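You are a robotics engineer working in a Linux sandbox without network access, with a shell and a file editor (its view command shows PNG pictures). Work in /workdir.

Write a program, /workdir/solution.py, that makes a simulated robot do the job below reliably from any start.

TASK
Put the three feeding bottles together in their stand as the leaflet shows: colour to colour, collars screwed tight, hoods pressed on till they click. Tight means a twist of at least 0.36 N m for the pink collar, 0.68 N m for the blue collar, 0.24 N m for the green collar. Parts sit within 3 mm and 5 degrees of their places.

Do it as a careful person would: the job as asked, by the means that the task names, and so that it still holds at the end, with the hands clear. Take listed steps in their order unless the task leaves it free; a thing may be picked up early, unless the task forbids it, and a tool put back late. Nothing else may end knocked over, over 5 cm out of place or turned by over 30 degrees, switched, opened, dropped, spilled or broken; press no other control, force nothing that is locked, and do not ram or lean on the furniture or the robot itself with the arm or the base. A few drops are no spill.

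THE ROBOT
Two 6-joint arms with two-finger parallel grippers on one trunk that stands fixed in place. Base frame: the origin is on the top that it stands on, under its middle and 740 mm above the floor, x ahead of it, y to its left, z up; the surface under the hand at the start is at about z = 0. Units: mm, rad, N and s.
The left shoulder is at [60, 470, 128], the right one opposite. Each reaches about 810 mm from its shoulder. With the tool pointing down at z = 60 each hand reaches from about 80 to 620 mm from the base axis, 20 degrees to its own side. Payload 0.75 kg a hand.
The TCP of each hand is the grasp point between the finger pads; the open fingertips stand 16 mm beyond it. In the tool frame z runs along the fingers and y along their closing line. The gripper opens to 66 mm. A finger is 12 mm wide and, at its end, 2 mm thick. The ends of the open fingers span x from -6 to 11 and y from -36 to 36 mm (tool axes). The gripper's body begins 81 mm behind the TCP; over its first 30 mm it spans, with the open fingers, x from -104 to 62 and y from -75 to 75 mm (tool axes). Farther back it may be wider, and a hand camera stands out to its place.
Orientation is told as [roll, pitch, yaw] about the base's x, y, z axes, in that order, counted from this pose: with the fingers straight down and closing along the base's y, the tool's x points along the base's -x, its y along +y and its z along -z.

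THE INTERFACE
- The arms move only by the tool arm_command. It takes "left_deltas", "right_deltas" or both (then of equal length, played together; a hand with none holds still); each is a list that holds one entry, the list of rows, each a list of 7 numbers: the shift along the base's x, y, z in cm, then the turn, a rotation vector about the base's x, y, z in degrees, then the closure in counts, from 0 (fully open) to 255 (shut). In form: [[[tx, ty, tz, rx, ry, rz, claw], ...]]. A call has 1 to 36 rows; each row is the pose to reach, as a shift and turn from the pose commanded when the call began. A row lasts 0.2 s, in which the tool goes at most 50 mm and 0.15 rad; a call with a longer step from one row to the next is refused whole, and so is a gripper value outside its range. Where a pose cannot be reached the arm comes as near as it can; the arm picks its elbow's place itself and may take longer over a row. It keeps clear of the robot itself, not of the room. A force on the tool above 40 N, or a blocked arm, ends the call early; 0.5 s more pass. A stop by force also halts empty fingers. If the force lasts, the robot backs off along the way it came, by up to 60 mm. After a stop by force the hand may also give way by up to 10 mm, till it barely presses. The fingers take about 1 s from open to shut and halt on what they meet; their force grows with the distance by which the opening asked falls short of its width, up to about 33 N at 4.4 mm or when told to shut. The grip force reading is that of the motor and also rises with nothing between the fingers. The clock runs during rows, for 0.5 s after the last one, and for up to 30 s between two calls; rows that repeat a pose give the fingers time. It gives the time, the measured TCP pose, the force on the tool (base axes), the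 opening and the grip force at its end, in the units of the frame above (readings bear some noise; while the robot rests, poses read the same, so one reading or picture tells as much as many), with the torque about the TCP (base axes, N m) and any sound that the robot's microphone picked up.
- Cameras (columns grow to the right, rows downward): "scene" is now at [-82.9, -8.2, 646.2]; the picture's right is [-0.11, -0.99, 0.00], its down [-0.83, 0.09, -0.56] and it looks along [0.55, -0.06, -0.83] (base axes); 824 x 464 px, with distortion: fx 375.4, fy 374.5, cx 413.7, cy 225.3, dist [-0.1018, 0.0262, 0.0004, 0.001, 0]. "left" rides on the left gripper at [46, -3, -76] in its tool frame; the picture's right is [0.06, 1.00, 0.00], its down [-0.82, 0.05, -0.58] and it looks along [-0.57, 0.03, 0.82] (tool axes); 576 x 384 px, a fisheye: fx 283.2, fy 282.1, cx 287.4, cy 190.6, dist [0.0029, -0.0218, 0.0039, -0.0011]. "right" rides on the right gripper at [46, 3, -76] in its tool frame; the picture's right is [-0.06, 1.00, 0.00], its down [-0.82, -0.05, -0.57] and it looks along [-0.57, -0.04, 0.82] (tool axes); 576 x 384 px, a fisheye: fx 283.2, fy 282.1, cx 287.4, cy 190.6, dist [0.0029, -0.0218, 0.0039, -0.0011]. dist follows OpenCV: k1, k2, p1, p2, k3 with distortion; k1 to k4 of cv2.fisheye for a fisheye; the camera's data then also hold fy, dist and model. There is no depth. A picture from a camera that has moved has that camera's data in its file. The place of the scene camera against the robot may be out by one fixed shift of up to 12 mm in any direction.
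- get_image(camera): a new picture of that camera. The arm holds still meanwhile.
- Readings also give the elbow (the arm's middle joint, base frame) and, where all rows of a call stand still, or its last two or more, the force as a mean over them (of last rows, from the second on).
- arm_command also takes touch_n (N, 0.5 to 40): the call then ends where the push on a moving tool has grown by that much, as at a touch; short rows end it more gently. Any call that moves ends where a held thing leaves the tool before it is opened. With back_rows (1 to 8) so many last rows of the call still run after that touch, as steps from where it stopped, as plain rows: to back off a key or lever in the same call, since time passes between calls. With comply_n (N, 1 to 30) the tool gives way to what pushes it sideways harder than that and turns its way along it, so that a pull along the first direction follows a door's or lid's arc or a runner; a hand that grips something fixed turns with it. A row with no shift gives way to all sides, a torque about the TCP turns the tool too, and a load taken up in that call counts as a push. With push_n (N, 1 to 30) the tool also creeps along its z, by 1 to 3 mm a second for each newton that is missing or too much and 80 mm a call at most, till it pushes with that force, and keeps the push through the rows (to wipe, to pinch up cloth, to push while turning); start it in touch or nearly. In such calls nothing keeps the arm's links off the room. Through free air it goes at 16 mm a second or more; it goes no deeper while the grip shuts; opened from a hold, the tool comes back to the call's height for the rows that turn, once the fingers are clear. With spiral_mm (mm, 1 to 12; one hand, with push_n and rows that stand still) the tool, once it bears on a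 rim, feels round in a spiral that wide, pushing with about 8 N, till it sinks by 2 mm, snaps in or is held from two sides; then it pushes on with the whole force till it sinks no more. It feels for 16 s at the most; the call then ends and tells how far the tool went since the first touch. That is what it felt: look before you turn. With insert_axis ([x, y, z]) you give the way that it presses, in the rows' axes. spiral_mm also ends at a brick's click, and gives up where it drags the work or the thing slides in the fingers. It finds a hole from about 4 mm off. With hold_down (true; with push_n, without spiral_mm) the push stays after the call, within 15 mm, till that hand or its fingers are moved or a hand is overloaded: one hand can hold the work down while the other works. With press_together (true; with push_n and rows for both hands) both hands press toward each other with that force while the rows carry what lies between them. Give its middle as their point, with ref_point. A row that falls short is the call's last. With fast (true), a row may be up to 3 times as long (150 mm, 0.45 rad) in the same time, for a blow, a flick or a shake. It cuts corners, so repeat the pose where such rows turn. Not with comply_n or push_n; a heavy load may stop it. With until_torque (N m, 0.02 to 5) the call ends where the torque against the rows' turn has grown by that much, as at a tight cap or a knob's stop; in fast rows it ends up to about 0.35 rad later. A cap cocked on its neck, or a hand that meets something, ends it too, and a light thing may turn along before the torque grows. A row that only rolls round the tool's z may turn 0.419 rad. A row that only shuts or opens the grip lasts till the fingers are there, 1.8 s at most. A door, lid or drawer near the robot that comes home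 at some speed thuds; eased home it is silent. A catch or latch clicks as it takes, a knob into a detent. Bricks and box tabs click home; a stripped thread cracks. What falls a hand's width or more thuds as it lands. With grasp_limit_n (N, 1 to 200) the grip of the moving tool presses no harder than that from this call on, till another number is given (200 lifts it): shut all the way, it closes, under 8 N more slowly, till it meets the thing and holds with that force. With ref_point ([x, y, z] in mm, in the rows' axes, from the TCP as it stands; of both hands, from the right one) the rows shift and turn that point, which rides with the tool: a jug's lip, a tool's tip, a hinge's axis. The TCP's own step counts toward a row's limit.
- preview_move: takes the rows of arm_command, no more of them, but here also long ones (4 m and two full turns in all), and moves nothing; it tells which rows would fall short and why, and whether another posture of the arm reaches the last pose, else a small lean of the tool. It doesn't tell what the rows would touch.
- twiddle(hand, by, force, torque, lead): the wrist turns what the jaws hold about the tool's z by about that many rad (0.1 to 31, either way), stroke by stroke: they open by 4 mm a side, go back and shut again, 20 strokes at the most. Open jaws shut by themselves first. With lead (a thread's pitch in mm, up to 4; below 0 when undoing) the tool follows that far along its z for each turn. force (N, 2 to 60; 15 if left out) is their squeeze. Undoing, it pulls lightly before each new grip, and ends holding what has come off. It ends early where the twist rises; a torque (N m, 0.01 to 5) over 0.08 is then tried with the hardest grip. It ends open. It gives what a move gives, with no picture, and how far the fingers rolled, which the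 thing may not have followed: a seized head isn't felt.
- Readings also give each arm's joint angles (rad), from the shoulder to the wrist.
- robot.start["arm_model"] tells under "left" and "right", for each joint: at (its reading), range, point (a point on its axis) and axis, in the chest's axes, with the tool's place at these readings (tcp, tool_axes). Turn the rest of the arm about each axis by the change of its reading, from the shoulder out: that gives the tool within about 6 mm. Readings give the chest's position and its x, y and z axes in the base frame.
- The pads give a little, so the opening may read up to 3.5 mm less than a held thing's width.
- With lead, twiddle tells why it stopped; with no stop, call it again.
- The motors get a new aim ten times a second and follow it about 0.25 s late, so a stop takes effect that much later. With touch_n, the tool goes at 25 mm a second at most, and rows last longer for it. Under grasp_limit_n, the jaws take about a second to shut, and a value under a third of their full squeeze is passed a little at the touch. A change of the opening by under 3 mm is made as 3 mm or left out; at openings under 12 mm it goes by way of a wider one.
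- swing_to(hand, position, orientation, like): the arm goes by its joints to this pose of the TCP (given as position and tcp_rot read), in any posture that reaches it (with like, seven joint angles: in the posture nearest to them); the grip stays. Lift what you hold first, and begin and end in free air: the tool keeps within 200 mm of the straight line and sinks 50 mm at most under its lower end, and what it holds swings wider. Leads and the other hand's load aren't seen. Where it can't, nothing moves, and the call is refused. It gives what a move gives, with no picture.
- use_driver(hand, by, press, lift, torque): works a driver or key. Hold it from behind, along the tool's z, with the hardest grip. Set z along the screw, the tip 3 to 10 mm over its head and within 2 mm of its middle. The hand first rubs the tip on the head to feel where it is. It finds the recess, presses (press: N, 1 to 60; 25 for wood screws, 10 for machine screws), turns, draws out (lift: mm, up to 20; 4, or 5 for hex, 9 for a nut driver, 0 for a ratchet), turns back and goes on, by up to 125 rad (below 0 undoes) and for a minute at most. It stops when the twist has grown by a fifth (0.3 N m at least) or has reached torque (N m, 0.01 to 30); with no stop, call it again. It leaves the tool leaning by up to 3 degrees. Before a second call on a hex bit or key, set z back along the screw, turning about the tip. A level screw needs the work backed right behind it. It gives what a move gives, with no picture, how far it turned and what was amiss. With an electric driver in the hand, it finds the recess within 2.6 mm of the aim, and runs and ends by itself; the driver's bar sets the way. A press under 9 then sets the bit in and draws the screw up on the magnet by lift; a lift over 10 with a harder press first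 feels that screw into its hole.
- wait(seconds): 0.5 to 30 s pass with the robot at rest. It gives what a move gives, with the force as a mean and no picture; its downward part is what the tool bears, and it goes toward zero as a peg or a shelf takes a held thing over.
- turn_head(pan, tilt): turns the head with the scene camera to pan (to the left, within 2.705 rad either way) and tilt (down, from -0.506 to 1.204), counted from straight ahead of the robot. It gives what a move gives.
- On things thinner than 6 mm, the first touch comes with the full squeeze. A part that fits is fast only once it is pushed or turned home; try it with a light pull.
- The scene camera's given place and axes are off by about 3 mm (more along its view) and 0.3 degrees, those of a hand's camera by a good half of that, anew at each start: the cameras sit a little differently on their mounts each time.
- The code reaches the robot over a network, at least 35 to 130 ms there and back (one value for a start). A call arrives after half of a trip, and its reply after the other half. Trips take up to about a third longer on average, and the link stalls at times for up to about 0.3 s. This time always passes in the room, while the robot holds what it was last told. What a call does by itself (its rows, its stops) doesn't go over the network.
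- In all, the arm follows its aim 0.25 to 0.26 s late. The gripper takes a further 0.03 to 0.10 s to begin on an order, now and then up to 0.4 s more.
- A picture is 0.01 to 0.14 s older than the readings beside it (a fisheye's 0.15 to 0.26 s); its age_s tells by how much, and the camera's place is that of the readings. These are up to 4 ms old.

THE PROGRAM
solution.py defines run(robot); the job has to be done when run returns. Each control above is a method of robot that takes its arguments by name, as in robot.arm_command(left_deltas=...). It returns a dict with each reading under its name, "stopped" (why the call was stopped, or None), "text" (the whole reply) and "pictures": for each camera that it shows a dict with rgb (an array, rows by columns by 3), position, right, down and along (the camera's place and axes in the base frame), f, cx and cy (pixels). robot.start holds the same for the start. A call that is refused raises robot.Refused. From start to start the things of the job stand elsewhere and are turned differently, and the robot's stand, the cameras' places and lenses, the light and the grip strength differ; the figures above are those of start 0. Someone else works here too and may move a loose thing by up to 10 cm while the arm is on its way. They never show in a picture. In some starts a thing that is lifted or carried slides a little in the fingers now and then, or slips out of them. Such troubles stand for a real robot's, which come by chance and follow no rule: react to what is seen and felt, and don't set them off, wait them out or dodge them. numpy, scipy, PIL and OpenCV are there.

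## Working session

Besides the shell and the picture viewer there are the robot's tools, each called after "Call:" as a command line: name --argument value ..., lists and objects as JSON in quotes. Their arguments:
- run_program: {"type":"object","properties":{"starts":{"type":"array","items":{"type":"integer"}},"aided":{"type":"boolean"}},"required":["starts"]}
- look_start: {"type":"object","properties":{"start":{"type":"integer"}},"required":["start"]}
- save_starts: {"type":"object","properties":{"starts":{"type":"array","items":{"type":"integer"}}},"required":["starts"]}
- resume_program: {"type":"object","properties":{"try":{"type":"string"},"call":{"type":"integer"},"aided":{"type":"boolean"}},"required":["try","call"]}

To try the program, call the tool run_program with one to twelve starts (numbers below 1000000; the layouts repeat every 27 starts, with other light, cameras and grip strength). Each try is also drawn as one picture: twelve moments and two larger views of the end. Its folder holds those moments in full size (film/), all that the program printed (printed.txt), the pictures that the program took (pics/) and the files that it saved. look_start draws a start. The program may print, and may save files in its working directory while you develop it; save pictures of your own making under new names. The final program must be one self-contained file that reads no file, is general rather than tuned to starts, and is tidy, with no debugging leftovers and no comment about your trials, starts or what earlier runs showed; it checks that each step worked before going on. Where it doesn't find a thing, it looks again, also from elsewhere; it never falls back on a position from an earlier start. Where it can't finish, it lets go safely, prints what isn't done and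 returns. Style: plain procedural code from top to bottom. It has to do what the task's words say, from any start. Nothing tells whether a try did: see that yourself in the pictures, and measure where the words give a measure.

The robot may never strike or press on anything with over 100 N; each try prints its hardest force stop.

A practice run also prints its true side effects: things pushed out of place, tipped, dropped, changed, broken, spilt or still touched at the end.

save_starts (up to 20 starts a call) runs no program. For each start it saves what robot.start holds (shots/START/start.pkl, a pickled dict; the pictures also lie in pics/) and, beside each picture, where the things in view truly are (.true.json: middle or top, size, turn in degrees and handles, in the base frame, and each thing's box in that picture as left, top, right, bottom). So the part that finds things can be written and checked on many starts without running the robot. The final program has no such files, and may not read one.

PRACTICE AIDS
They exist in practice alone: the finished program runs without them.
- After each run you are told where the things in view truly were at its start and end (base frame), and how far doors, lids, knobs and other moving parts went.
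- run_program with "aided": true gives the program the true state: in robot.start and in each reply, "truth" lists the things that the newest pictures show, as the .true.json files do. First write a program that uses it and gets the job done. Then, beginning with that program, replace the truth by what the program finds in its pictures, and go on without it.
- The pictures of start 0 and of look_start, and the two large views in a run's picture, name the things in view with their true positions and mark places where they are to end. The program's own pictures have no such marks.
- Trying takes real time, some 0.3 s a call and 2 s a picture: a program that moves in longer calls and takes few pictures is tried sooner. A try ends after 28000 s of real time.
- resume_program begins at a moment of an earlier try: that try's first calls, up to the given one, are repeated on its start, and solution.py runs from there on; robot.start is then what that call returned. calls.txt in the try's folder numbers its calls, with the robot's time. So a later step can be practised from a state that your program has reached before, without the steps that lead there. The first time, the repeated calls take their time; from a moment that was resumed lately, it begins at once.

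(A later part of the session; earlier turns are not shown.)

Call:
run_program --starts '[54,58,59,62,65,66,67,68,69,77,79,80]' --aided true

```text
start 54: the program ran to its end; ended at 978 s after 718 calls; force stops 0; side effects: none; picture: runs/024_start54/film.png
truly, at the start (base frame, mm): bottle stand middle [467.0, -20.0, 24.0], turned 90.0 degrees; pink feeding bottle middle [398.0, 300.0, 71.0], turned 147.0 degrees; latex teat middle [522.0, -268.0, 31.0], turned 8.0 degrees; blue feeding bottle middle [378.0, -466.0, 27.0], turned 174.0 degrees; latex teat middle [666.0, -169.0, 27.0], turned -10.0 degrees; green feeding bottle middle [442.0, -228.0, 71.0], turned -77.0 degrees; latex teat middle [665.0, -15.0, 27.0], turned 117.0 degrees; pink collar middle [461.0, 182.0, 20.0], turned -168.0 degrees; pink hood middle [613.0, -355.0, 32.0], turned 48.0 degrees; blue collar middle [629.0, 285.0, 20.0], turned 0.0 degrees; blue hood middle [492.0, 346.0, 29.0], turned 138.0 degrees; green collar middle [359.0, -78.0, 20.0], turned 104.0 degrees; green hood middle [373.0, 184.0, 32.0], turned 49.0 degrees; bottle leaflet middle [198.0, -30.0, 133.0], turned 93.0 degrees; bottle mat middle [502.0, -20.0, 4.0], turned 90.0 degrees; orange t-shirt middle [313.0, 508.0, 32.0], its own corners (two of the hem, then the upper outer ends) [[317.0, 429.0, 1.0], [309.0, 501.0, 1.0], [411.0, 557.0, 1.0], [236.0, 453.0, 1.0]], the middle of its top edge [336.0, 592.0, 5.0], 20% lying open
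truly, at the end (base frame, mm): bottle stand middle [458.0, 63.0, 24.0], turned 179.0 degrees; pink feeding bottle middle [541.0, 61.0, 81.0], turned 70.0 degrees; blue feeding bottle middle [456.0, 62.0, 81.0], turned 2.0 degrees; green feeding bottle middle [373.0, 65.0, 81.0], turned -8.0 degrees; pink collar middle [541.0, 61.0, 141.0], turned 171.0 degrees; pink hood middle [541.0, 61.0, 170.0], turned 58.0 degrees; blue collar middle [456.0, 62.0, 141.0], turned -147.0 degrees; blue hood middle [456.0, 62.0, 170.0], turned 33.0 degrees; green collar middle [373.0, 65.0, 141.0], turned 127.0 degrees; green hood middle [373.0, 64.0, 170.0], turned -166.0 degrees; orange t-shirt middle [313.0, 508.0, 32.0], its own corners (two of the hem, then the upper outer ends) [[317.0, 429.0, 1.0], [309.0, 501.0, 1.0], [411.0, 557.0, 1.0], [236.0, 453.0, 1.0]], the middle of its top edge [336.0, 592.0, 5.0], 20% lying open
setbacks 0 bugs 0 undone 0

start 58: the program ran to its end; ended at 1073 s after 760 calls; force stops 0; side effects: none; picture: runs/024_start58/film.png
truly, at the start (base frame, mm): bottle stand middle [467.0, -120.0, 24.0], turned 90.0 degrees; pink feeding bottle middle [444.0, 156.0, 71.0], turned -129.0 degrees; latex teat middle [602.0, -360.0, 31.0], turned 90.0 degrees; blue feeding bottle middle [377.0, -463.0, 71.0], turned -136.0 degrees; latex teat middle [571.0, -233.0, 31.0], turned -63.0 degrees; green feeding bottle middle [618.0, -111.0, 71.0], turned 127.0 degrees; latex teat middle [670.0, -190.0, 26.0], turned -66.0 degrees; pink collar middle [606.0, 24.0, 20.0], turned 5.0 degrees; pink hood middle [494.0, -418.0, 32.0], turned -124.0 degrees; blue collar middle [659.0, 175.0, 18.0], turned -71.0 degrees; blue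 hood middle [543.0, 228.0, 32.0], turned -2.0 degrees; green collar middle [359.0, -222.0, 20.0], turned 66.0 degrees; green hood middle [367.0, -43.0, 32.0], turned 100.0 degrees; bottle leaflet middle [194.0, -102.0, 133.0], turned 92.0 degrees; bottle mat middle [502.0, -120.0, 4.0], turned 90.0 degrees; orange t-shirt middle [313.0, 408.0, 32.0], its own corners (two of the hem, then the upper outer ends) [[317.0, 329.0, 1.0], [309.0, 401.0, 1.0], [411.0, 457.0, 1.0], [236.0, 353.0, 1.0]], the middle of its top edge [336.0, 492.0, 5.0], 20% lying open
truly, at the end (base frame, mm): bottle stand middle [465.0, -62.0, 24.0], turned -173.0 degrees; pink feeding bottle middle [549.0, -51.0, 81.0], turned -162.0 degrees; blue feeding bottle middle [466.0, -62.0, 81.0], turned -143.0 degrees; green feeding bottle middle [380.0, -71.0, 81.0], turned 98.0 degrees; pink collar middle [549.0, -51.0, 141.0], turned 141.0 degrees; pink hood middle [549.0, -51.0, 170.0], turned -130.0 degrees; blue collar middle [466.0, -62.0, 141.0], turned -171.0 degrees; blue hood middle [466.0, -62.0, 170.0], turned -86.0 degrees; green collar middle [380.0, -71.0, 141.0], turned -76.0 degrees; green hood middle [380.0, -71.0, 170.0], turned 85.0 degrees; orange t-shirt middle [313.0, 408.0, 32.0], its own corners (two of the hem, then the upper outer ends) [[317.0, 329.0, 1.0], [309.0, 401.0, 1.0], [411.0, 457.0, 1.0], [236.0, 353.0, 1.0]], the middle of its top edge [336.0, 492.0, 5.0], 20% lying open; bottle leaflet middle [194.0, -102.0, 133.0], turned 92.0 degrees; bottle mat middle [501.0, -121.0, 4.0], turned 90.0 degrees
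setbacks 1 bugs 0 undone 0

start 59: the program ran to its end; ended at 1083 s after 774 calls; force stops 0; side effects: none; picture: runs/024_start59/film.png
truly, at the start (base frame, mm): bottle stand middle [477.0, -137.0, 24.0], turned -20.0 degrees; pink feeding bottle middle [448.0, 296.0, 63.0], turned -70.0 degrees; latex teat middle [602.0, -360.0, 31.0], turned 90.0 degrees; blue feeding bottle middle [506.0, -388.0, 71.0], turned -79.0 degrees; latex teat middle [578.0, -268.0, 31.0], turned 19.0 degrees; green feeding bottle middle [362.0, -285.0, 71.0], turned 139.0 degrees; latex teat middle [576.0, -4.0, 31.0], turned 128.0 degrees; pink collar middle [669.0, -102.0, 16.0], turned -128.0 degrees; pink hood middle [566.0, -530.0, 24.0], turned -11.0 degrees; blue collar middle [397.0, 124.0, 20.0], turned -127.0 degrees; blue hood middle [507.0, 170.0, 32.0], turned 90.0 degrees; green collar middle [668.0, -217.0, 17.0], turned -99.0 degrees; green hood middle [363.0, 35.0, 32.0], turned 52.0 degrees; bottle leaflet middle [201.0, -130.0, 133.0], turned 89.0 degrees; bottle mat middle [502.0, -120.0, 4.0], turned 90.0 degrees; orange t-shirt middle [313.0, 408.0, 32.0], its own corners (two of the hem, then the upper outer ends) [[317.0, 329.0, 1.0], [309.0, 401.0, 1.0], [411.0, 457.0, 1.0], [236.0, 353.0, 1.0]], the middle of its top edge [336.0, 492.0, 5.0], 20% lying open
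truly, at the end (base frame, mm): bottle stand middle [488.0, -82.0, 24.0], turned 172.0 degrees; pink feeding bottle middle [573.0, -93.0, 81.0], turned -143.0 degrees; blue feeding bottle middle [488.0, -83.0, 81.0], turned -69.0 degrees; green feeding bottle middle [404.0, -70.0, 81.0], turned 157.0 degrees; pink collar middle [573.0, -93.0, 141.0], turned -169.0 degrees; pink hood middle [573.0, -93.0, 170.0], turned 93.0 degrees; blue collar middle [488.0, -83.0, 141.0], turned 172.0 degrees; blue hood middle [488.0, -83.0, 170.0], turned 25.0 degrees; green collar middle [404.0, -70.0, 141.0], turned -164.0 degrees; green hood middle [404.0, -70.0, 170.0], turned 105.0 degrees; orange t-shirt middle [313.0, 408.0, 32.0], its own corners (two of the hem, then the upper outer ends) [[317.0, 329.0, 1.0], [309.0, 401.0, 1.0], [411.0, 457.0, 1.0], [236.0, 353.0, 1.0]], the middle of its top edge [336.0, 492.0, 5.0], 20% lying open; bottle leaflet middle [201.0, -130.0, 133.0], turned 89.0 degrees; bottle mat middle [502.0, -121.0, 4.0], turned 90.0 degrees
setbacks 2 bugs 0 undone 0

start 62: the program ran to its end; ended at 1137 s after 804 calls; force stops 0; side effects: none; picture: runs/024_start62/film.png
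truly, at the start (base frame, mm): bottle stand middle [471.0, -71.0, 24.0], turned 89.0 degrees; pink feeding bottle middle [520.0, 376.0, 27.0], turned -9.0 degrees; latex teat middle [603.0, -313.0, 31.0], turned 89.0 degrees; blue feeding bottle middle [370.0, -372.0, 71.0], turned -31.0 degrees; latex teat middle [384.0, -168.0, 31.0], turned 5.0 degrees; green feeding bottle middle [515.0, -246.0, 71.0], turned -100.0 degrees; latex teat middle [561.0, 46.0, 31.0], turned 29.0 degrees; pink collar middle [453.0, 132.0, 20.0], turned -38.0 degrees; pink hood middle [556.0, -390.0, 32.0], turned -71.0 degrees; blue collar middle [633.0, 161.0, 20.0], turned 178.0 degrees; blue hood middle [422.0, 223.0, 32.0], turned -81.0 degrees; green collar middle [673.0, -30.0, 17.0], turned -66.0 degrees; green hood middle [371.0, -33.0, 32.0], turned -24.0 degrees; bottle leaflet middle [201.0, -38.0, 133.0], turned 96.0 degrees; bottle mat middle [506.0, -72.0, 4.0], turned 89.0 degrees; orange t-shirt middle [313.0, 458.0, 32.0], its own corners (two of the hem, then the upper outer ends) [[317.0, 379.0, 1.0], [309.0, 451.0, 1.0], [411.0, 507.0, 1.0], [236.0, 403.0, 1.0]], the middle of its top edge [336.0, 542.0, 5.0], 20% lying open
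truly, at the end (base frame, mm): bottle stand middle [456.0, -40.0, 24.0], turned -14.0 degrees; pink feeding bottle middle [373.0, -17.0, 81.0], turned 99.0 degrees; blue feeding bottle middle [456.0, -38.0, 81.0], turned 38.0 degrees; green feeding bottle middle [538.0, -60.0, 81.0], turned -15.0 degrees; pink collar middle [373.0, -17.0, 141.0], turned -148.0 degrees; pink hood middle [373.0, -17.0, 170.0], turned 6.0 degrees; blue collar middle [456.0, -38.0, 141.0], turned 92.0 degrees; blue hood middle [456.0, -38.0, 170.0], turned -38.0 degrees; green collar middle [538.0, -60.0, 141.0], turned -84.0 degrees; green hood middle [538.0, -60.0, 170.0], turned -100.0 degrees; orange t-shirt middle [313.0, 458.0, 32.0], its own corners (two of the hem, then the upper outer ends) [[317.0, 379.0, 1.0], [309.0, 451.0, 1.0], [411.0, 507.0, 1.0], [236.0, 403.0, 1.0]], the middle of its top edge [336.0, 542.0, 5.0], 20% lying open; bottle leaflet middle [201.0, -38.0, 133.0], turned 96.0 degrees
setbacks 0 bugs 0 undone 0

start 65: the program ran to its end; ended at 1016 s after 740 calls; force stops 0; side effects: none; picture: runs/024_start65/film.png
truly, at the start (base frame, mm): bottle stand middle [462.0, -67.0, 24.0], turned 173.0 degrees; pink feeding bottle middle [442.0, 259.0, 71.0], turned -146.0 degrees; latex teat middle [602.0, -260.0, 31.0], turned 90.0 degrees; blue feeding bottle middle [375.0, -433.0, 63.0], turned -12.0 degrees; latex teat middle [670.0, -241.0, 24.0], turned -178.0 degrees; green feeding bottle middle [520.0, -251.0, 71.0], turned 1.0 degrees; latex teat middle [680.0, -124.0, 23.0], turned -99.0 degrees; pink collar middle [514.0, 142.0, 20.0], turned -86.0 degrees; pink hood middle [510.0, -384.0, 30.0], turned -116.0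 degrees; blue collar middle [649.0, 213.0, 20.0], turned -136.0 degrees; blue hood middle [536.0, 339.0, 31.0], turned 60.0 degrees; green collar middle [670.0, 28.0, 16.0], turned -92.0 degrees; green hood middle [367.0, 131.0, 32.0], turned -129.0 degrees; bottle leaflet middle [210.0, -22.0, 133.0], turned 88.0 degrees; bottle mat middle [502.0, -20.0, 4.0], turned 90.0 degrees
truly, at the end (base frame, mm): bottle stand middle [466.0, -69.0, 24.0], turned 173.0 degrees; pink feeding bottle middle [551.0, -79.0, 81.0], turned 147.0 degrees; blue feeding bottle middle [466.0, -68.0, 81.0], turned -16.0 degrees; green feeding bottle middle [382.0, -57.0, 81.0], turned -7.0 degrees; pink collar middle [551.0, -79.0, 141.0], turned 18.0 degrees; pink hood middle [551.0, -79.0, 170.0], turned -164.0 degrees; blue collar middle [466.0, -68.0, 141.0], turned 62.0 degrees; blue hood middle [466.0, -68.0, 170.0], turned -73.0 degrees; green collar middle [382.0, -57.0, 141.0], turned 130.0 degrees; green hood middle [382.0, -57.0, 170.0], turned -88.0 degrees; orange t-shirt middle [313.0, 508.0, 32.0], its own corners (two of the hem, then the upper outer ends) [[317.0, 429.0, 1.0], [309.0, 501.0, 1.0], [411.0, 557.0, 1.0], [236.0, 453.0, 1.0]], the middle of its top edge [336.0, 592.0, 5.0], 20% lying open
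setbacks 1 bugs 0 undone 0

start 66: the program ran to its end; ended at 1010 s after 710 calls; force stops 0; side effects: none; picture: runs/024_start66/film.png
truly, at the start (base frame, mm): bottle stand middle [467.0, -20.0, 24.0], turned 90.0 degrees; pink feeding bottle middle [412.0, 270.0, 71.0], turned 90.0 degrees; latex teat middle [602.0, -260.0, 31.0], turned 90.0 degrees; blue feeding bottle middle [459.0, -322.0, 71.0], turned -14.0 degrees; latex teat middle [353.0, -148.0, 31.0], turned -114.0 degrees; green feeding bottle middle [425.0, -233.0, 71.0], turned 117.0 degrees; latex teat middle [545.0, 208.0, 31.0], turned 37.0 degrees; pink collar middle [622.0, 21.0, 20.0], turned -108.0 degrees; pink hood middle [559.0, -327.0, 32.0], turned -10.0 degrees; blue collar middle [638.0, 298.0, 20.0], turned 123.0 degrees; blue hood middle [490.0, 288.0, 32.0], turned 69.0 degrees; green collar middle [633.0, -84.0, 20.0], turned 28.0 degrees; green hood middle [360.0, 109.0, 32.0], turned 77.0 degrees; bottle leaflet middle [203.0, 2.0, 133.0], turned 91.0 degrees; orange t-shirt middle [313.0, 508.0, 32.0], its own corners (two of the hem, then the upper outer ends) [[317.0, 429.0, 1.0], [309.0, 501.0, 1.0], [411.0, 557.0, 1.0], [236.0, 453.0, 1.0]], the middle of its top edge [336.0, 592.0, 5.0], 20% lying open; bottle mat middle [502.0, -20.0, 4.0], turned 90.0 degrees
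truly, at the end (base frame, mm): bottle stand middle [438.0, -28.0, 23.0], turned -7.0 degrees; pink feeding bottle middle [352.0, -17.0, 79.0], turned -21.0 degrees; blue feeding bottle middle [438.0, -28.0, 79.0], turned 61.0 degrees; green feeding bottle middle [521.0, -39.0, 80.0], turned -164.0 degrees; pink collar middle [351.0, -17.0, 139.0], turned 137.0 degrees; pink hood middle [351.0, -17.0, 168.0], turned -11.0 degrees; blue collar middle [437.0, -28.0, 140.0], turned 2.0 degrees; blue hood middle [437.0, -28.0, 169.0], turned 60.0 degrees; green collar middle [520.0, -39.0, 141.0], turned -67.0 degrees; green hood middle [520.0, -39.0, 170.0], turned 134.0 degrees; orange t-shirt middle [313.0, 508.0, 32.0], its own corners (two of the hem, then the upper outer ends) [[317.0, 429.0, 1.0], [309.0, 501.0, 1.0], [411.0, 557.0, 1.0], [236.0, 453.0, 1.0]], the middle of its top edge [336.0, 592.0, 5.0], 20% lying open
setbacks 0 bugs 0 undone 0

start 67: the program ran to its end; ended at 974 s after 745 calls; force stops 0; side effects: none; picture: runs/024_start67/film.png
truly, at the start (base frame, mm): bottle stand middle [467.0, -70.0, 24.0], turned 90.0 degrees; pink feeding bottle middle [403.0, 389.0, 27.0], turned 5.0 degrees; latex teat middle [602.0, -310.0, 31.0], turned 90.0 degrees; blue feeding bottle middle [366.0, -360.0, 71.0], turned -69.0 degrees; latex teat middle [353.0, -91.0, 31.0], turned 153.0 degrees; green feeding bottle middle [646.0, -167.0, 71.0], turned 155.0 degrees; latex teat middle [675.0, 155.0, 23.0], turned 17.0 degrees; pink collar middle [619.0, 0.0, 20.0], turned -66.0 degrees; pink hood middle [459.0, -416.0, 32.0], turned -15.0 degrees; blue collar middle [592.0, 283.0, 19.0], turned -104.0 degrees; blue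 hood middle [440.0, 206.0, 32.0], turned 30.0 degrees; green collar middle [665.0, -83.0, 17.0], turned 91.0 degrees; green hood middle [373.0, 86.0, 32.0], turned -105.0 degrees; bottle leaflet middle [209.0, -145.0, 133.0], turned 91.0 degrees; bottle mat middle [502.0, -70.0, 4.0], turned 90.0 degrees; orange t-shirt middle [313.0, 459.0, 31.0], its own corners (two of the hem, then the upper outer ends) [[317.0, 379.0, 1.0], [310.0, 451.0, 1.0], [410.0, 508.0, 1.0], [236.0, 403.0, 1.0]], the middle of its top edge [336.0, 542.0, 5.0], 20% lying open
truly, at the end (base frame, mm): bottle stand middle [448.0, -85.0, 24.0], turned -156.0 degrees; pink feeding bottle middle [403.0, 389.0, 27.0], turned 5.0 degrees; blue feeding bottle middle [448.0, -86.0, 81.0], turned -77.0 degrees; green feeding bottle middle [371.0, -121.0, 81.0], turned -157.0 degrees; latex teat middle [463.0, 162.0, 31.0], turned 49.0 degrees; pink collar middle [568.0, 226.0, 20.0], turned 84.0 degrees; pink hood middle [459.0, -416.0, 32.0], turned -15.0 degrees; blue collar middle [448.0, -86.0, 141.0], turned 77.0 degrees; blue hood middle [448.0, -86.0, 170.0], turned 137.0 degrees; green collar middle [371.0, -121.0, 141.0], turned 46.0 degrees; green hood middle [371.0, -121.0, 170.0], turned -27.0 degrees; orange t-shirt middle [313.0, 459.0, 31.0], its own corners (two of the hem, then the upper outer ends) [[317.0, 379.0, 1.0], [310.0, 451.0, 1.0], [410.0, 508.0, 1.0], [236.0, 403.0, 1.0]], the middle of its top edge [336.0, 542.0, 5.0], 20% lying open; bottle leaflet middle [209.0, -145.0, 133.0], turned 91.0 degrees
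setbacks 0 bugs 0 undone 4

start 68: the program ran to its end; ended at 1022 s after 734 calls; force stops 0; side effects: none; picture: runs/024_start68/film.png
truly, at the start (base frame, mm): bottle stand middle [445.0, 33.0, 24.0], turned 97.0 degrees; pink feeding bottle middle [402.0, 290.0, 71.0], turned -6.0 degrees; latex teat middle [602.0, -260.0, 31.0], turned 90.0 degrees; blue feeding bottle middle [574.0, -367.0, 71.0], turned -165.0 degrees; latex teat middle [678.0, -177.0, 23.0], turned -55.0 degrees; green feeding bottle middle [369.0, -201.0, 71.0], turned 160.0 degrees; latex teat middle [553.0, 205.0, 31.0], turned 52.0 degrees; pink collar middle [621.0, -26.0, 20.0], turned 130.0 degrees; pink hood middle [462.0, -416.0, 24.0], turned -86.0 degrees; blue collar middle [607.0, 339.0, 18.0], turned 166.0 degrees; blue hood middle [489.0, 310.0, 32.0], turned -159.0 degrees; green collar middle [459.0, -233.0, 20.0], turned 155.0 degrees; green hood middle [646.0, 191.0, 32.0], turned 7.0 degrees; bottle leaflet middle [205.0, 91.0, 133.0], turned 98.0 degrees; bottle mat middle [502.0, -20.0, 4.0], turned 90.0 degrees; orange t-shirt middle [313.0, 508.0, 32.0], its own corners (two of the hem, then the upper outer ends) [[317.0, 429.0, 1.0], [309.0, 501.0, 1.0], [411.0, 557.0, 1.0], [236.0, 453.0, 1.0]], the middle of its top edge [336.0, 592.0, 5.0], 20% lying open
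truly, at the end (base frame, mm): bottle stand middle [459.0, 69.0, 24.0], turned 179.0 degrees; pink feeding bottle middle [544.0, 70.0, 81.0], turned -68.0 degrees; blue feeding bottle middle [460.0, 70.0, 81.0], turned -154.0 degrees; green feeding bottle middle [373.0, 69.0, 81.0], turned -158.0 degrees; pink collar middle [544.0, 70.0, 141.0], turned 63.0 degrees; pink hood middle [544.0, 70.0, 170.0], turned 0.0 degrees; blue collar middle [460.0, 70.0, 141.0], turned 114.0 degrees; blue hood middle [460.0, 70.0, 170.0], turned 166.0 degrees; green collar middle [373.0, 69.0, 141.0], turned 137.0 degrees; green hood middle [373.0, 69.0, 170.0], turned 26.0 degrees; orange t-shirt middle [313.0, 508.0, 32.0], its own corners (two of the hem, then the upper outer ends) [[317.0, 429.0, 1.0], [309.0, 501.0, 1.0], [411.0, 557.0, 1.0], [236.0, 453.0, 1.0]], the middle of its top edge [336.0, 592.0, 5.0], 20% lying open; bottle leaflet middle [205.0, 91.0, 133.0], turned 98.0 degrees
setbacks 0 bugs 0 undone 0

start 69: the program ran to its end; ended at 1055 s after 749 calls; force stops 0; side effects: none; picture: runs/024_start69/film.png
truly, at the start (base frame, mm): bottle stand middle [472.0, -122.0, 24.0], turned 90.0 degrees; pink feeding bottle middle [409.0, 214.0, 71.0], turned -64.0 degrees; latex teat middle [609.0, -361.0, 31.0], turned 90.0 degrees; blue feeding bottle middle [397.0, -466.0, 71.0], turned 138.0 degrees; latex teat middle [652.0, -161.0, 31.0], turned -131.0 degrees; green feeding bottle middle [453.0, -306.0, 71.0], turned 79.0 degrees; latex teat middle [578.0, 37.0, 31.0], turned -154.0 degrees; pink collar middle [488.0, 97.0, 20.0], turned -109.0 degrees; pink hood middle [513.0, -483.0, 30.0], turned 171.0 degrees; blue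 collar middle [653.0, 185.0, 20.0], turned -78.0 degrees; blue hood middle [526.0, 249.0, 29.0], turned -78.0 degrees; green collar middle [655.0, -45.0, 20.0], turned 76.0 degrees; green hood middle [364.0, -172.0, 32.0], turned -60.0 degrees; bottle leaflet middle [199.0, -120.0, 133.0], turned 95.0 degrees; bottle mat middle [507.0, -122.0, 4.0], turned 90.0 degrees; orange t-shirt middle [313.0, 408.0, 32.0], its own corners (two of the hem, then the upper outer ends) [[317.0, 329.0, 1.0], [309.0, 401.0, 1.0], [411.0, 457.0, 1.0], [236.0, 353.0, 1.0]], the middle of its top edge [336.0, 492.0, 5.0], 20% lying open
truly, at the end (base frame, mm): bottle stand middle [465.0, -35.0, 24.0], turned -13.0 degrees; pink feeding bottle middle [382.0, -15.0, 81.0], turned -169.0 degrees; blue feeding bottle middle [466.0, -36.0, 81.0], turned -134.0 degrees; green feeding bottle middle [547.0, -54.0, 81.0], turned 102.0 degrees; pink collar middle [382.0, -15.0, 141.0], turned -137.0 degrees; pink hood middle [382.0, -15.0, 170.0], turned 133.0 degrees; blue collar middle [466.0, -36.0, 141.0], turned 178.0 degrees; blue hood middle [466.0, -36.0, 170.0], turned 176.0 degrees; green collar middle [547.0, -54.0, 141.0], turned 27.0 degrees; green hood middle [547.0, -54.0, 170.0], turned -151.0 degrees; orange t-shirt middle [313.0, 408.0, 32.0], its own corners (two of the hem, then the upper outer ends) [[317.0, 329.0, 1.0], [309.0, 401.0, 1.0], [411.0, 457.0, 1.0], [236.0, 353.0, 1.0]], the middle of its top edge [336.0, 492.0, 5.0], 20% lying open; bottle leaflet middle [199.0, -120.0, 133.0], turned 95.0 degrees; bottle mat middle [506.0, -122.0, 4.0], turned 90.0 degrees
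setbacks 1 bugs 0 undone 0

start 77: the program ran to its end; ended at 1026 s after 734 calls; force stops 0; side effects: none; picture: runs/024_start77/film.png
truly, at the start (base frame, mm): bottle stand middle [432.0, -67.0, 24.0], turned -68.0 degrees; pink feeding bottle middle [412.0, 220.0, 71.0], turned 90.0 degrees; latex teat middle [602.0, -310.0, 31.0], turned 90.0 degrees; blue feeding bottle middle [378.0, -474.0, 63.0], turned -95.0 degrees; latex teat middle [666.0, -245.0, 27.0], turned 61.0 degrees; green feeding bottle middle [429.0, -297.0, 71.0], turned -4.0 degrees; latex teat middle [670.0, -19.0, 26.0], turned -176.0 degrees; pink collar middle [507.0, 125.0, 20.0], turned 90.0 degrees; pink hood middle [516.0, -428.0, 31.0], turned 166.0 degrees; blue collar middle [569.0, 256.0, 20.0], turned 118.0 degrees; blue hood middle [435.0, 304.0, 28.0], turned -150.0 degrees; green collar middle [523.0, -260.0, 20.0], turned 82.0 degrees; green hood middle [370.0, 124.0, 32.0], turned -64.0 degrees; bottle leaflet middle [203.0, -68.0, 133.0], turned 87.0 degrees; bottle mat middle [502.0, -70.0, 4.0], turned 90.0 degrees; orange t-shirt middle [313.0, 458.0, 32.0], its own corners (two of the hem, then the upper outer ends) [[317.0, 379.0, 1.0], [309.0, 451.0, 1.0], [411.0, 507.0, 1.0], [236.0, 403.0, 1.0]], the middle of its top edge [336.0, 542.0, 5.0], 20% lying open
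truly, at the end (base frame, mm): bottle stand middle [464.0, -59.0, 24.0], turned -170.0 degrees; pink feeding bottle middle [547.0, -44.0, 81.0], turned 46.0 degrees; blue feeding bottle middle [463.0, -60.0, 81.0], turned -99.0 degrees; green feeding bottle middle [381.0, -75.0, 81.0], turned 10.0 degrees; pink collar middle [547.0, -44.0, 141.0], turned 67.0 degrees; pink hood middle [547.0, -44.0, 170.0], turned 160.0 degrees; blue collar middle [463.0, -60.0, 141.0], turned -30.0 degrees; blue hood middle [463.0, -60.0, 170.0], turned 84.0 degrees; green collar middle [381.0, -75.0, 141.0], turned -96.0 degrees; green hood middle [381.0, -75.0, 170.0], turned 26.0 degrees; orange t-shirt middle [313.0, 458.0, 32.0], its own corners (two of the hem, then the upper outer ends) [[317.0, 379.0, 1.0], [309.0, 451.0, 1.0], [411.0, 507.0, 1.0], [236.0, 403.0, 1.0]], the middle of its top edge [336.0, 542.0, 5.0], 20% lying open; bottle leaflet middle [203.0, -68.0, 133.0], turned 87.0 degrees
setbacks 0 bugs 0 undone 0

start 79: the program ran to its end; ended at 1085 s after 767 calls; force stops 0; side effects: none; picture: runs/024_start79/film.png
truly, at the start (base frame, mm): bottle stand middle [474.0, -23.0, 24.0], turned 89.0 degrees; pink feeding bottle middle [425.0, 419.0, 27.0], turned -179.0 degrees; latex teat middle [606.0, -264.0, 31.0], turned 89.0 degrees; blue feeding bottle middle [266.0, -345.0, 27.0], turned -93.0 degrees; latex teat middle [378.0, -221.0, 31.0], turned 9.0 degrees; green feeding bottle middle [519.0, -219.0, 71.0], turned -80.0 degrees; latex teat middle [676.0, 205.0, 27.0], turned 170.0 degrees; pink collar middle [683.0, 56.0, 16.0], turned -81.0 degrees; pink hood middle [533.0, -381.0, 31.0], turned 38.0 degrees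; blue collar middle [607.0, 309.0, 20.0], turned 154.0 degrees; blue hood middle [530.0, 273.0, 32.0], turned 177.0 degrees; green collar middle [667.0, -172.0, 17.0], turned -147.0 degrees; green hood middle [380.0, 114.0, 32.0], turned 0.0 degrees; bottle leaflet middle [198.0, -7.0, 133.0], turned 91.0 degrees; bottle mat middle [509.0, -23.0, 4.0], turned 89.0 degrees; orange t-shirt middle [313.0, 508.0, 32.0], its own corners (two of the hem, then the upper outer ends) [[317.0, 429.0, 1.0], [309.0, 501.0, 1.0], [411.0, 557.0, 1.0], [236.0, 453.0, 1.0]], the middle of its top edge [336.0, 592.0, 5.0], 20% lying open
truly, at the end (base frame, mm): bottle stand middle [459.0, -60.0, 24.0], turned -165.0 degrees; pink feeding bottle middle [541.0, -38.0, 81.0], turned -66.0 degrees; blue feeding bottle middle [460.0, -61.0, 81.0], turned 150.0 degrees; green feeding bottle middle [376.0, -82.0, 81.0], turned -79.0 degrees; pink collar middle [541.0, -38.0, 141.0], turned 167.0 degrees; pink hood middle [541.0, -38.0, 170.0], turned 33.0 degrees; blue collar middle [460.0, -61.0, 141.0], turned 73.0 degrees; blue hood middle [460.0, -61.0, 170.0], turned -137.0 degrees; green collar middle [376.0, -82.0, 141.0], turned 148.0 degrees; green hood middle [376.0, -82.0, 170.0], turned 90.0 degrees; orange t-shirt middle [313.0, 508.0, 32.0], its own corners (two of the hem, then the upper outer ends) [[317.0, 429.0, 1.0], [309.0, 501.0, 1.0], [411.0, 557.0, 1.0], [236.0, 453.0, 1.0]], the middle of its top edge [336.0, 592.0, 5.0], 20% lying open
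setbacks 2 bugs 0 undone 0

start 80: the program ran to its end; ended at 1063 s after 772 calls; force stops 0; side effects: none; picture: runs/024_start80/film.png
truly, at the start (base frame, mm): bottle stand middle [469.0, -21.0, 24.0], turned 90.0 degrees; pink feeding bottle middle [398.0, 275.0, 71.0], turned 150.0 degrees; latex teat middle [605.0, -260.0, 31.0], turned 90.0 degrees; blue feeding bottle middle [368.0, -341.0, 71.0], turned -120.0 degrees; latex teat middle [671.0, -168.0, 26.0], turned 53.0 degrees; green feeding bottle middle [357.0, -153.0, 71.0], turned -176.0 degrees; latex teat middle [378.0, 182.0, 31.0], turned -70.0 degrees; pink collar middle [619.0, -56.0, 20.0], turned 118.0 degrees; pink hood middle [505.0, -390.0, 29.0], turned 156.0 degrees; blue collar middle [492.0, 231.0, 20.0], turned -114.0 degrees; blue hood middle [500.0, 382.0, 24.0], turned 97.0 degrees; green collar middle [510.0, -215.0, 20.0], turned 90.0 degrees; green hood middle [673.0, 107.0, 29.0], turned 87.0 degrees; bottle leaflet middle [198.0, -35.0, 133.0], turned 90.0 degrees; bottle mat middle [504.0, -20.0, 4.0], turned 90.0 degrees; orange t-shirt middle [313.0, 508.0, 32.0], its own corners (two of the hem, then the upper outer ends) [[317.0, 429.0, 1.0], [309.0, 501.0, 1.0], [411.0, 557.0, 1.0], [236.0, 453.0, 1.0]], the middle of its top edge [336.0, 592.0, 5.0], 20% lying open
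truly, at the end (base frame, mm): bottle stand middle [464.0, 66.0, 24.0], turned 176.0 degrees; pink feeding bottle middle [549.0, 59.0, 81.0], turned 108.0 degrees; blue feeding bottle middle [464.0, 66.0, 81.0], turned -129.0 degrees; green feeding bottle middle [380.0, 72.0, 81.0], turned 178.0 degrees; pink collar middle [549.0, 59.0, 141.0], turned 55.0 degrees; pink hood middle [549.0, 59.0, 170.0], turned -62.0 degrees; blue collar middle [464.0, 66.0, 141.0], turned -80.0 degrees; blue hood middle [464.0, 66.0, 170.0], turned 32.0 degrees; green collar middle [380.0, 72.0, 141.0], turned 72.0 degrees; green hood middle [380.0, 72.0, 170.0], turned 54.0 degrees; orange t-shirt middle [313.0, 508.0, 32.0], its own corners (two of the hem, then the upper outer ends) [[317.0, 429.0, 1.0], [309.0, 501.0, 1.0], [411.0, 557.0, 1.0], [236.0, 453.0, 1.0]], the middle of its top edge [336.0, 592.0, 5.0], 20% lying open; bottle leaflet middle [198.0, -35.0, 133.0], turned 90.0 degrees
setbacks 0 bugs 0 undone 0
```

```bash
cd /workdir; cp -r src src_024; for d in runs/024_start*; do echo "== $d"; grep -n "Setback\|BUG\|      ! \|      ? " $d/out.txt | grep -v "snap\|twist\|torque" | cut -c1-170 | head -8; done
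```

```text
== runs/024_start54
== runs/024_start58
30:Setback: can't bring the collar to its place
== runs/024_start59
270:Setback: the right hand didn't get hold of the collar
274:Setback: the stand has been moved
== runs/024_start62
== runs/024_start65
431:Setback: can't bring the hood to its place
== runs/024_start66
== runs/024_start67
== runs/024_start68
== runs/024_start69
239:      ? 398 refused swing_to it found no way there; nothing moved
346:Setback: the blue hood needs another grip
== runs/024_start77
== runs/024_start79
26:Setback: the right hand didn't get hold of the ring
30:Setback: the stand has been moved
== runs/024_start80
```

```bash
cd /workdir; head -40 runs/024_start67/out.txt | cut -c1-220; grep -n "look_around\|move_aside\|search\|transfer" runs/024_start67/out.txt | cut -c1-200
```

```text
   1     1  command_anew -> left off [ 0.6 -0.6 -1.8] 
   2     2  command_anew -> right off [ 0.3  0.4 -1.3] 
  32    34   search -> missing [] 
  32    34   search -> missing [] 
  32    34  calibrate -> missing []
            <pink ring [ 466.5 -154.6   17.9] 1°> err [-0.5  0.4 -0.1]
            <pink hood [ 457.0 -417.0    8.1] 2°> err [-2.2 -0.2  0.3] true z 32 tilt 0 yaw -15
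            <pink collar [620.5  -0.5   8.0] 0°> err [ 1.5 -0.4 -0.5] true z 20 tilt 0 yaw -66
            <blue hood [442.3 207.3   7.9] 0°> err [2.4 1.3 0.1] true z 32 tilt 0 yaw 30
            <blue collar [595.5 280.6   7.9] 16°> err [ 3.6  0.8 -0.1] true z 19 tilt 17 yaw -104
            <blue bottle [ 364.5 -359.6    8.3] 0°> err [-1.5  0.5 -0.2] true z 71 tilt 0 yaw -69
            <blue ring [467.3 -69.8  18.2] 1°> err [0.3 0.2 0.2]
            <green hood [374.1  87.3   7.7] 0°> err [ 1.1  1.3 -0.1] true z 32 tilt 0 yaw -105
            <green collar [664.4 -84.0   5.5] 10°> err [ 1.4 -0.9 -0.1] true z 17 tilt 12 yaw 91
            <green bottle [ 646.6 -167.9    8.1] 0°> err [ 0.2 -1.1 -0.4] true z 71 tilt 0 yaw 155
            <green ring [468.0  15.6  18.0] 0°> err [ 1.0  0.6 -0.0]
            <latex teat [ 600.7 -310.9    7.9] 0°> err [-1.2 -0.9 -0.1] true z 31 tilt 0 yaw 90
            <latex teat [353.2 -90.4   8.0] 1°> err [ 0.1  0.9 -0.0] true z 31 tilt 0 yaw 153
            <latex teat [677.7 155.2   0.1] 0°> err [2.7 0.2 0.1] true z 23 tilt 0 yaw 17
            <pink bottle [411.1 328.8  27.8] 90°> err [3.0 2.1 1.0] true z 27 tilt 90 yaw 5 (cpu 15)
  32    34  best_stand_place -> <green ring [ 370.1 -114.1   18.0] 0°> <blue ring [450.0 -85.0  18.0] 1°> <pink ring [529.9 -55.9  18.0] 1°> (cpu 123)
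  32    34  move_aside  <latex teat [353.2 -90.4   8.0] 1°> <green ring [ 370.1 -114.1   18.0] 0°> <blue ring [450.0 -85.0  18.0] 1°> <pink ring [529.9 -55.9  18.0] 1°>
  32    34   transfer  <latex teat [353.2 -90.4   8.0] 1°> <latex teat [ 480.0 -300.0    8.0] 0°>
  37    70    follow_stand ->  err [1.4 1.2 0.1]  err [-0.3  1.0 -0.1] 
  37    70    refit -> <latex teat [353.1 -90.4   8.9] 0°> err [-0.0  0.7  0.9] true z 31 tilt 0 yaw 153 sup 0.96 
  37    70    pick_up  right <latex teat [353.1 -90.4   8.9] 0°> axes(tilt 22 head 83)
  40    74     settle -> [-1.2 -1.1  0.1] F [ 0.0 -1.1  0.5] w 46.0 
  41    77     close_on -> right teat F [-3.0 -2.5  2.2] w 24.4 
  43    79     check_hold -> <latex teat [353.1 -91.9  53.1] 1°> err [-0.1  0.4  1.1] true z 75 tilt 1 yaw 154 in tool [12.6  0.9 29.0] [-21.4  -0.3 -53.1] sup 1.00 w 22.9 
  43    79    put_down  right <latex teat [ 480.0 -300.0    8.0] 0°>
  47    82     follow_stand ->  err [1.2 0.9 0.1]  err [ 0.4  0.7 -0.1] 
  47    82     check_hold -> <latex teat [ 481.9 -298.3   54.6] 0°> err [-1.0 -0.4  0.6] true z 77 tilt 0 yaw 72 in tool [12.9  1.3 28.6] [-21.7  -0.5 -53.0] sup 0.99 w 22.9 
  49    86     lower -> 0.81 (aim -2) off [-0.2 -0.8] F [-5.1 -1.1 11.6] w 23.1 
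  54    90     follow_stand ->  err [1.3 1.0 0.2]  err [ 0.3  0.7 -0.0] 
  54    90     refit -> <latex teat [ 480.3 -300.9    8.6] 0°> err [-0.7  0.0  0.6] true z 31 tilt 0 yaw 71 sup 0.94 
  54    90  move_aside  <pink bottle [411.1 328.8  27.8] 90°> <green ring [ 370.1 -114.1   18.0] 0°> <blue ring [450.0 -85.0  18.0] 1°> <pink ring [529.9 -55.9  18.0] 1°>
  54    90   transfer  <blue hood [442.3 207.3   7.9] 0°> <blue hood [465.0 180.0   8.0] 0°>
  59    98    follow_stand ->  err [1.6 0.0 0.2]  err [ 0.2 -0.2 -0.0] 
  59    98    refit -> <blue hood [442.8 206.5   8.2] 0°> err [2.8 0.5 0.4] true z 32 tilt 0 yaw 30 sup 1.00 
  59    98    pick_up  left <blue hood [442.8 206.5   8.2] 0°> axes(tilt 23 head -150)
3:  32    34   search -> missing [] 
4:  32    34   search -> missing [] 
22:  32    34  move_aside  <latex teat [353.2 -90.4   8.0] 1°> <green ring [ 370.1 -114.1   18.0] 0°> <blue ring [450.0 -85.0  18.0] 1°> <pink ring [529.9 -55.9  18.0] 1°>
23:  32    34   transfer  <latex teat [353.2 -90.4   8.0] 1°> <latex teat [ 480.0 -300.0    8.0] 0°>
36:  54    90  move_aside  <pink bottle [411.1 328.8  27.8] 90°> <green ring [ 370.1 -114.1   18.0] 0°> <blue ring [450.0 -85.0  18.0] 1°> <pink ring [529.9 -55.9  18.0] 1°>
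37:  54    90   transfer  <blue hood [442.3 207.3   7.9] 0°> <blue hood [465.0 180.0   8.0] 0°>
55:  92   138  move_aside  <pink bottle [411.1 328.8  27.8] 90°> <green ring [ 372.1 -119.5   18.2] 0°> <blue ring [450.0 -85.6  18.5] 1°> <pink ring [527.9 -51.4  18.3] 1°>
56:  92   138   transfer  <blue collar [595.5 280.6   7.9] 16°> <blue collar [570.0 240.0   8.0] 0°>
68: 112   163  move_aside  <pink bottle [411.1 328.8  27.8] 90°> <green ring [ 372.4 -119.0   18.2] 0°> <blue ring [450.4 -85.6  18.5] 1°> <pink ring [528.6 -51.8  18.3] 1°>
69: 112   163   transfer  <blue hood [464.8 178.6   8.4] 0°> <blue hood [450.0 210.0   8.0] 0°>
82: 131   183  move_aside  <pink bottle [411.1 328.8  27.8] 90°> <green ring [ 372.8 -119.4   18.6] 0°> <blue ring [450.8 -85.8  18.7] 1°> <pink ring [528.9 -51.9  18.4] 1°>
83: 131   183   transfer  <blue hood [450.4 209.3   8.3] 0°> <blue hood [465.0 180.0   8.0] 0°>
96: 151   203  move_aside  <pink bottle [411.1 328.8  27.8] 90°> <green ring [ 372.1 -118.8   18.5] 0°> <blue ring [450.1 -85.2  18.6] 1°> <pink ring [528.2 -51.3  18.4] 1°>
97: 151   203   transfer  <blue collar [569.2 237.9   8.7] 0°> <blue collar [585.0 210.0   8.0] 0°>
109: 170   223  move_aside  <pink bottle [411.1 328.8  27.8] 90°> <green ring [ 371.8 -117.4   18.3] 0°> <blue ring [449.9 -83.9  18.5] 1°> <pink ring [527.9 -50.0  18.2] 1°>
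110: 170   223   transfer  <blue collar [586.5 209.9   8.2] 0°> <blue collar [570.0 240.0   8.0] 0°>
122: 190   244  transfer  <blue bottle [ 364.5 -359.6    8.3] 0°> <blue bottle [451.2 -84.5  18.4] 0° in blue>
143: 217   272  transfer  <green bottle [ 646.6 -167.9    8.1] 0°> <green bottle [ 371.9 -118.3   18.2] 0° in green>
163: 242   297  move_aside  <pink bottle [411.1 328.8  27.8] 90°> <green ring [ 370.9 -118.5   18.9] 1°> <blue ring [449.1 -85.3  19.0] 1°> <pink ring [527.3 -51.7  18.6] 1°>
164: 242   297  transfer  <latex teat [ 600.7 -310.9    7.9] 0°> <latex teat [449.1 -85.3 138.0] 0° in blue>
184: 266   325  transfer  <latex teat [ 480.3 -300.9    8.6] 0°> <latex teat [ 371.4 -118.1  138.0] 0° in green>
203: 288   348  transfer  <blue collar [569.5 238.3   8.3] 0°> <blue collar [449.4 -85.0 136.2] 0° in blue>
224: 316   381  transfer  <green collar [664.4 -84.0   5.5] 10°> <green collar [ 370.7 -115.7  135.9] 0° in green>
279: 464   669  transfer  <blue hood [464.5 178.8   8.5] 0°> <blue hood [448.2 -84.8 146.9] 0° in blue>
350: 541   748  transfer  <green hood [374.1  87.3   7.7] 0°> <green hood [ 369.4 -119.1  146.8] 0° in green>
380: 574   787     search -> missing [('bottle', 'pink')] 
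392: 585   799     search -> missing [('bottle', 'pink')] 
424: 626   845  move_aside  <pink bottle [411.1 328.8  27.8] 90°> <green ring [ 369.9 -119.1   18.3] 2°> <blue ring [447.8 -85.3  17.9] 2°> <pink ring [525.7 -51.1  17.1] 2°>
425: 626   845   transfer  <latex teat [677.7 155.2   0.1] 0°> <latex teat [480.0 165.0   8.0] 0°>
438: 646   867  move_aside  <pink bottle [411.1 328.8  27.8] 90°> <green ring [ 370.5 -118.5   18.6] 2°> <blue ring [448.4 -84.6  18.2] 2°> <pink ring [526.4 -50.5  17.5] 2°>
439: 646   867   transfer  <latex teat [479.2 163.4   8.7] 0°> <latex teat [465.0 195.0   8.0] 0°>
452: 665   885  move_aside  <pink bottle [411.1 328.8  27.8] 90°> <green ring [ 370.9 -118.8   18.7] 2°> <blue ring [448.8 -85.1  18.4] 2°> <pink ring [526.8 -51.0  17.7] 2°>
453: 665   885   transfer  <latex teat [466.3 195.8   8.6] 0°> <latex teat [465.0 165.0   8.0] 0°>
466: 684   902  move_aside  <pink bottle [411.1 328.8  27.8] 90°> <green ring [ 369.7 -117.3   18.8] 2°> <blue ring [447.7 -83.6  18.5] 2°> <pink ring [525.7 -49.7  17.7] 2°>
467: 684   902   transfer  <pink collar [620.5  -0.5   8.0] 0°> <pink collar [570.0 165.0   8.0] 0°>
479: 703   923  move_aside  <pink bottle [411.1 328.8  27.8] 90°> <green ring [ 370.3 -118.9   19.0] 2°> <blue ring [448.2 -85.1  18.7] 2°> <pink ring [526.2 -51.0  18.0] 2°>
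480: 703   923   transfer  <pink collar [569.6 164.5   8.9] 0°> <pink collar [540.0 240.0   8.0] 0°>
492: 722   945  move_aside  <pink bottle [411.1 328.8  27.8] 90°> <green ring [ 370.8 -117.6   19.0] 2°> <blue ring [448.7 -83.7  18.7] 2°> <pink ring [526.6 -49.5  17.9] 2°>
493: 722   945   transfer  <pink collar [541.2 242.4   8.9] 0°> <pink collar [570.0 225.0   8.0] 0°>
505: 741   969  move_aside  <pink bottle [411.1 328.8  27.8] 90°> <green ring [ 370.4 -119.3   18.6] 2°> <blue ring [448.4 -85.5  18.3] 2°> <pink ring [526.3 -51.3  17.6] 2°>
```

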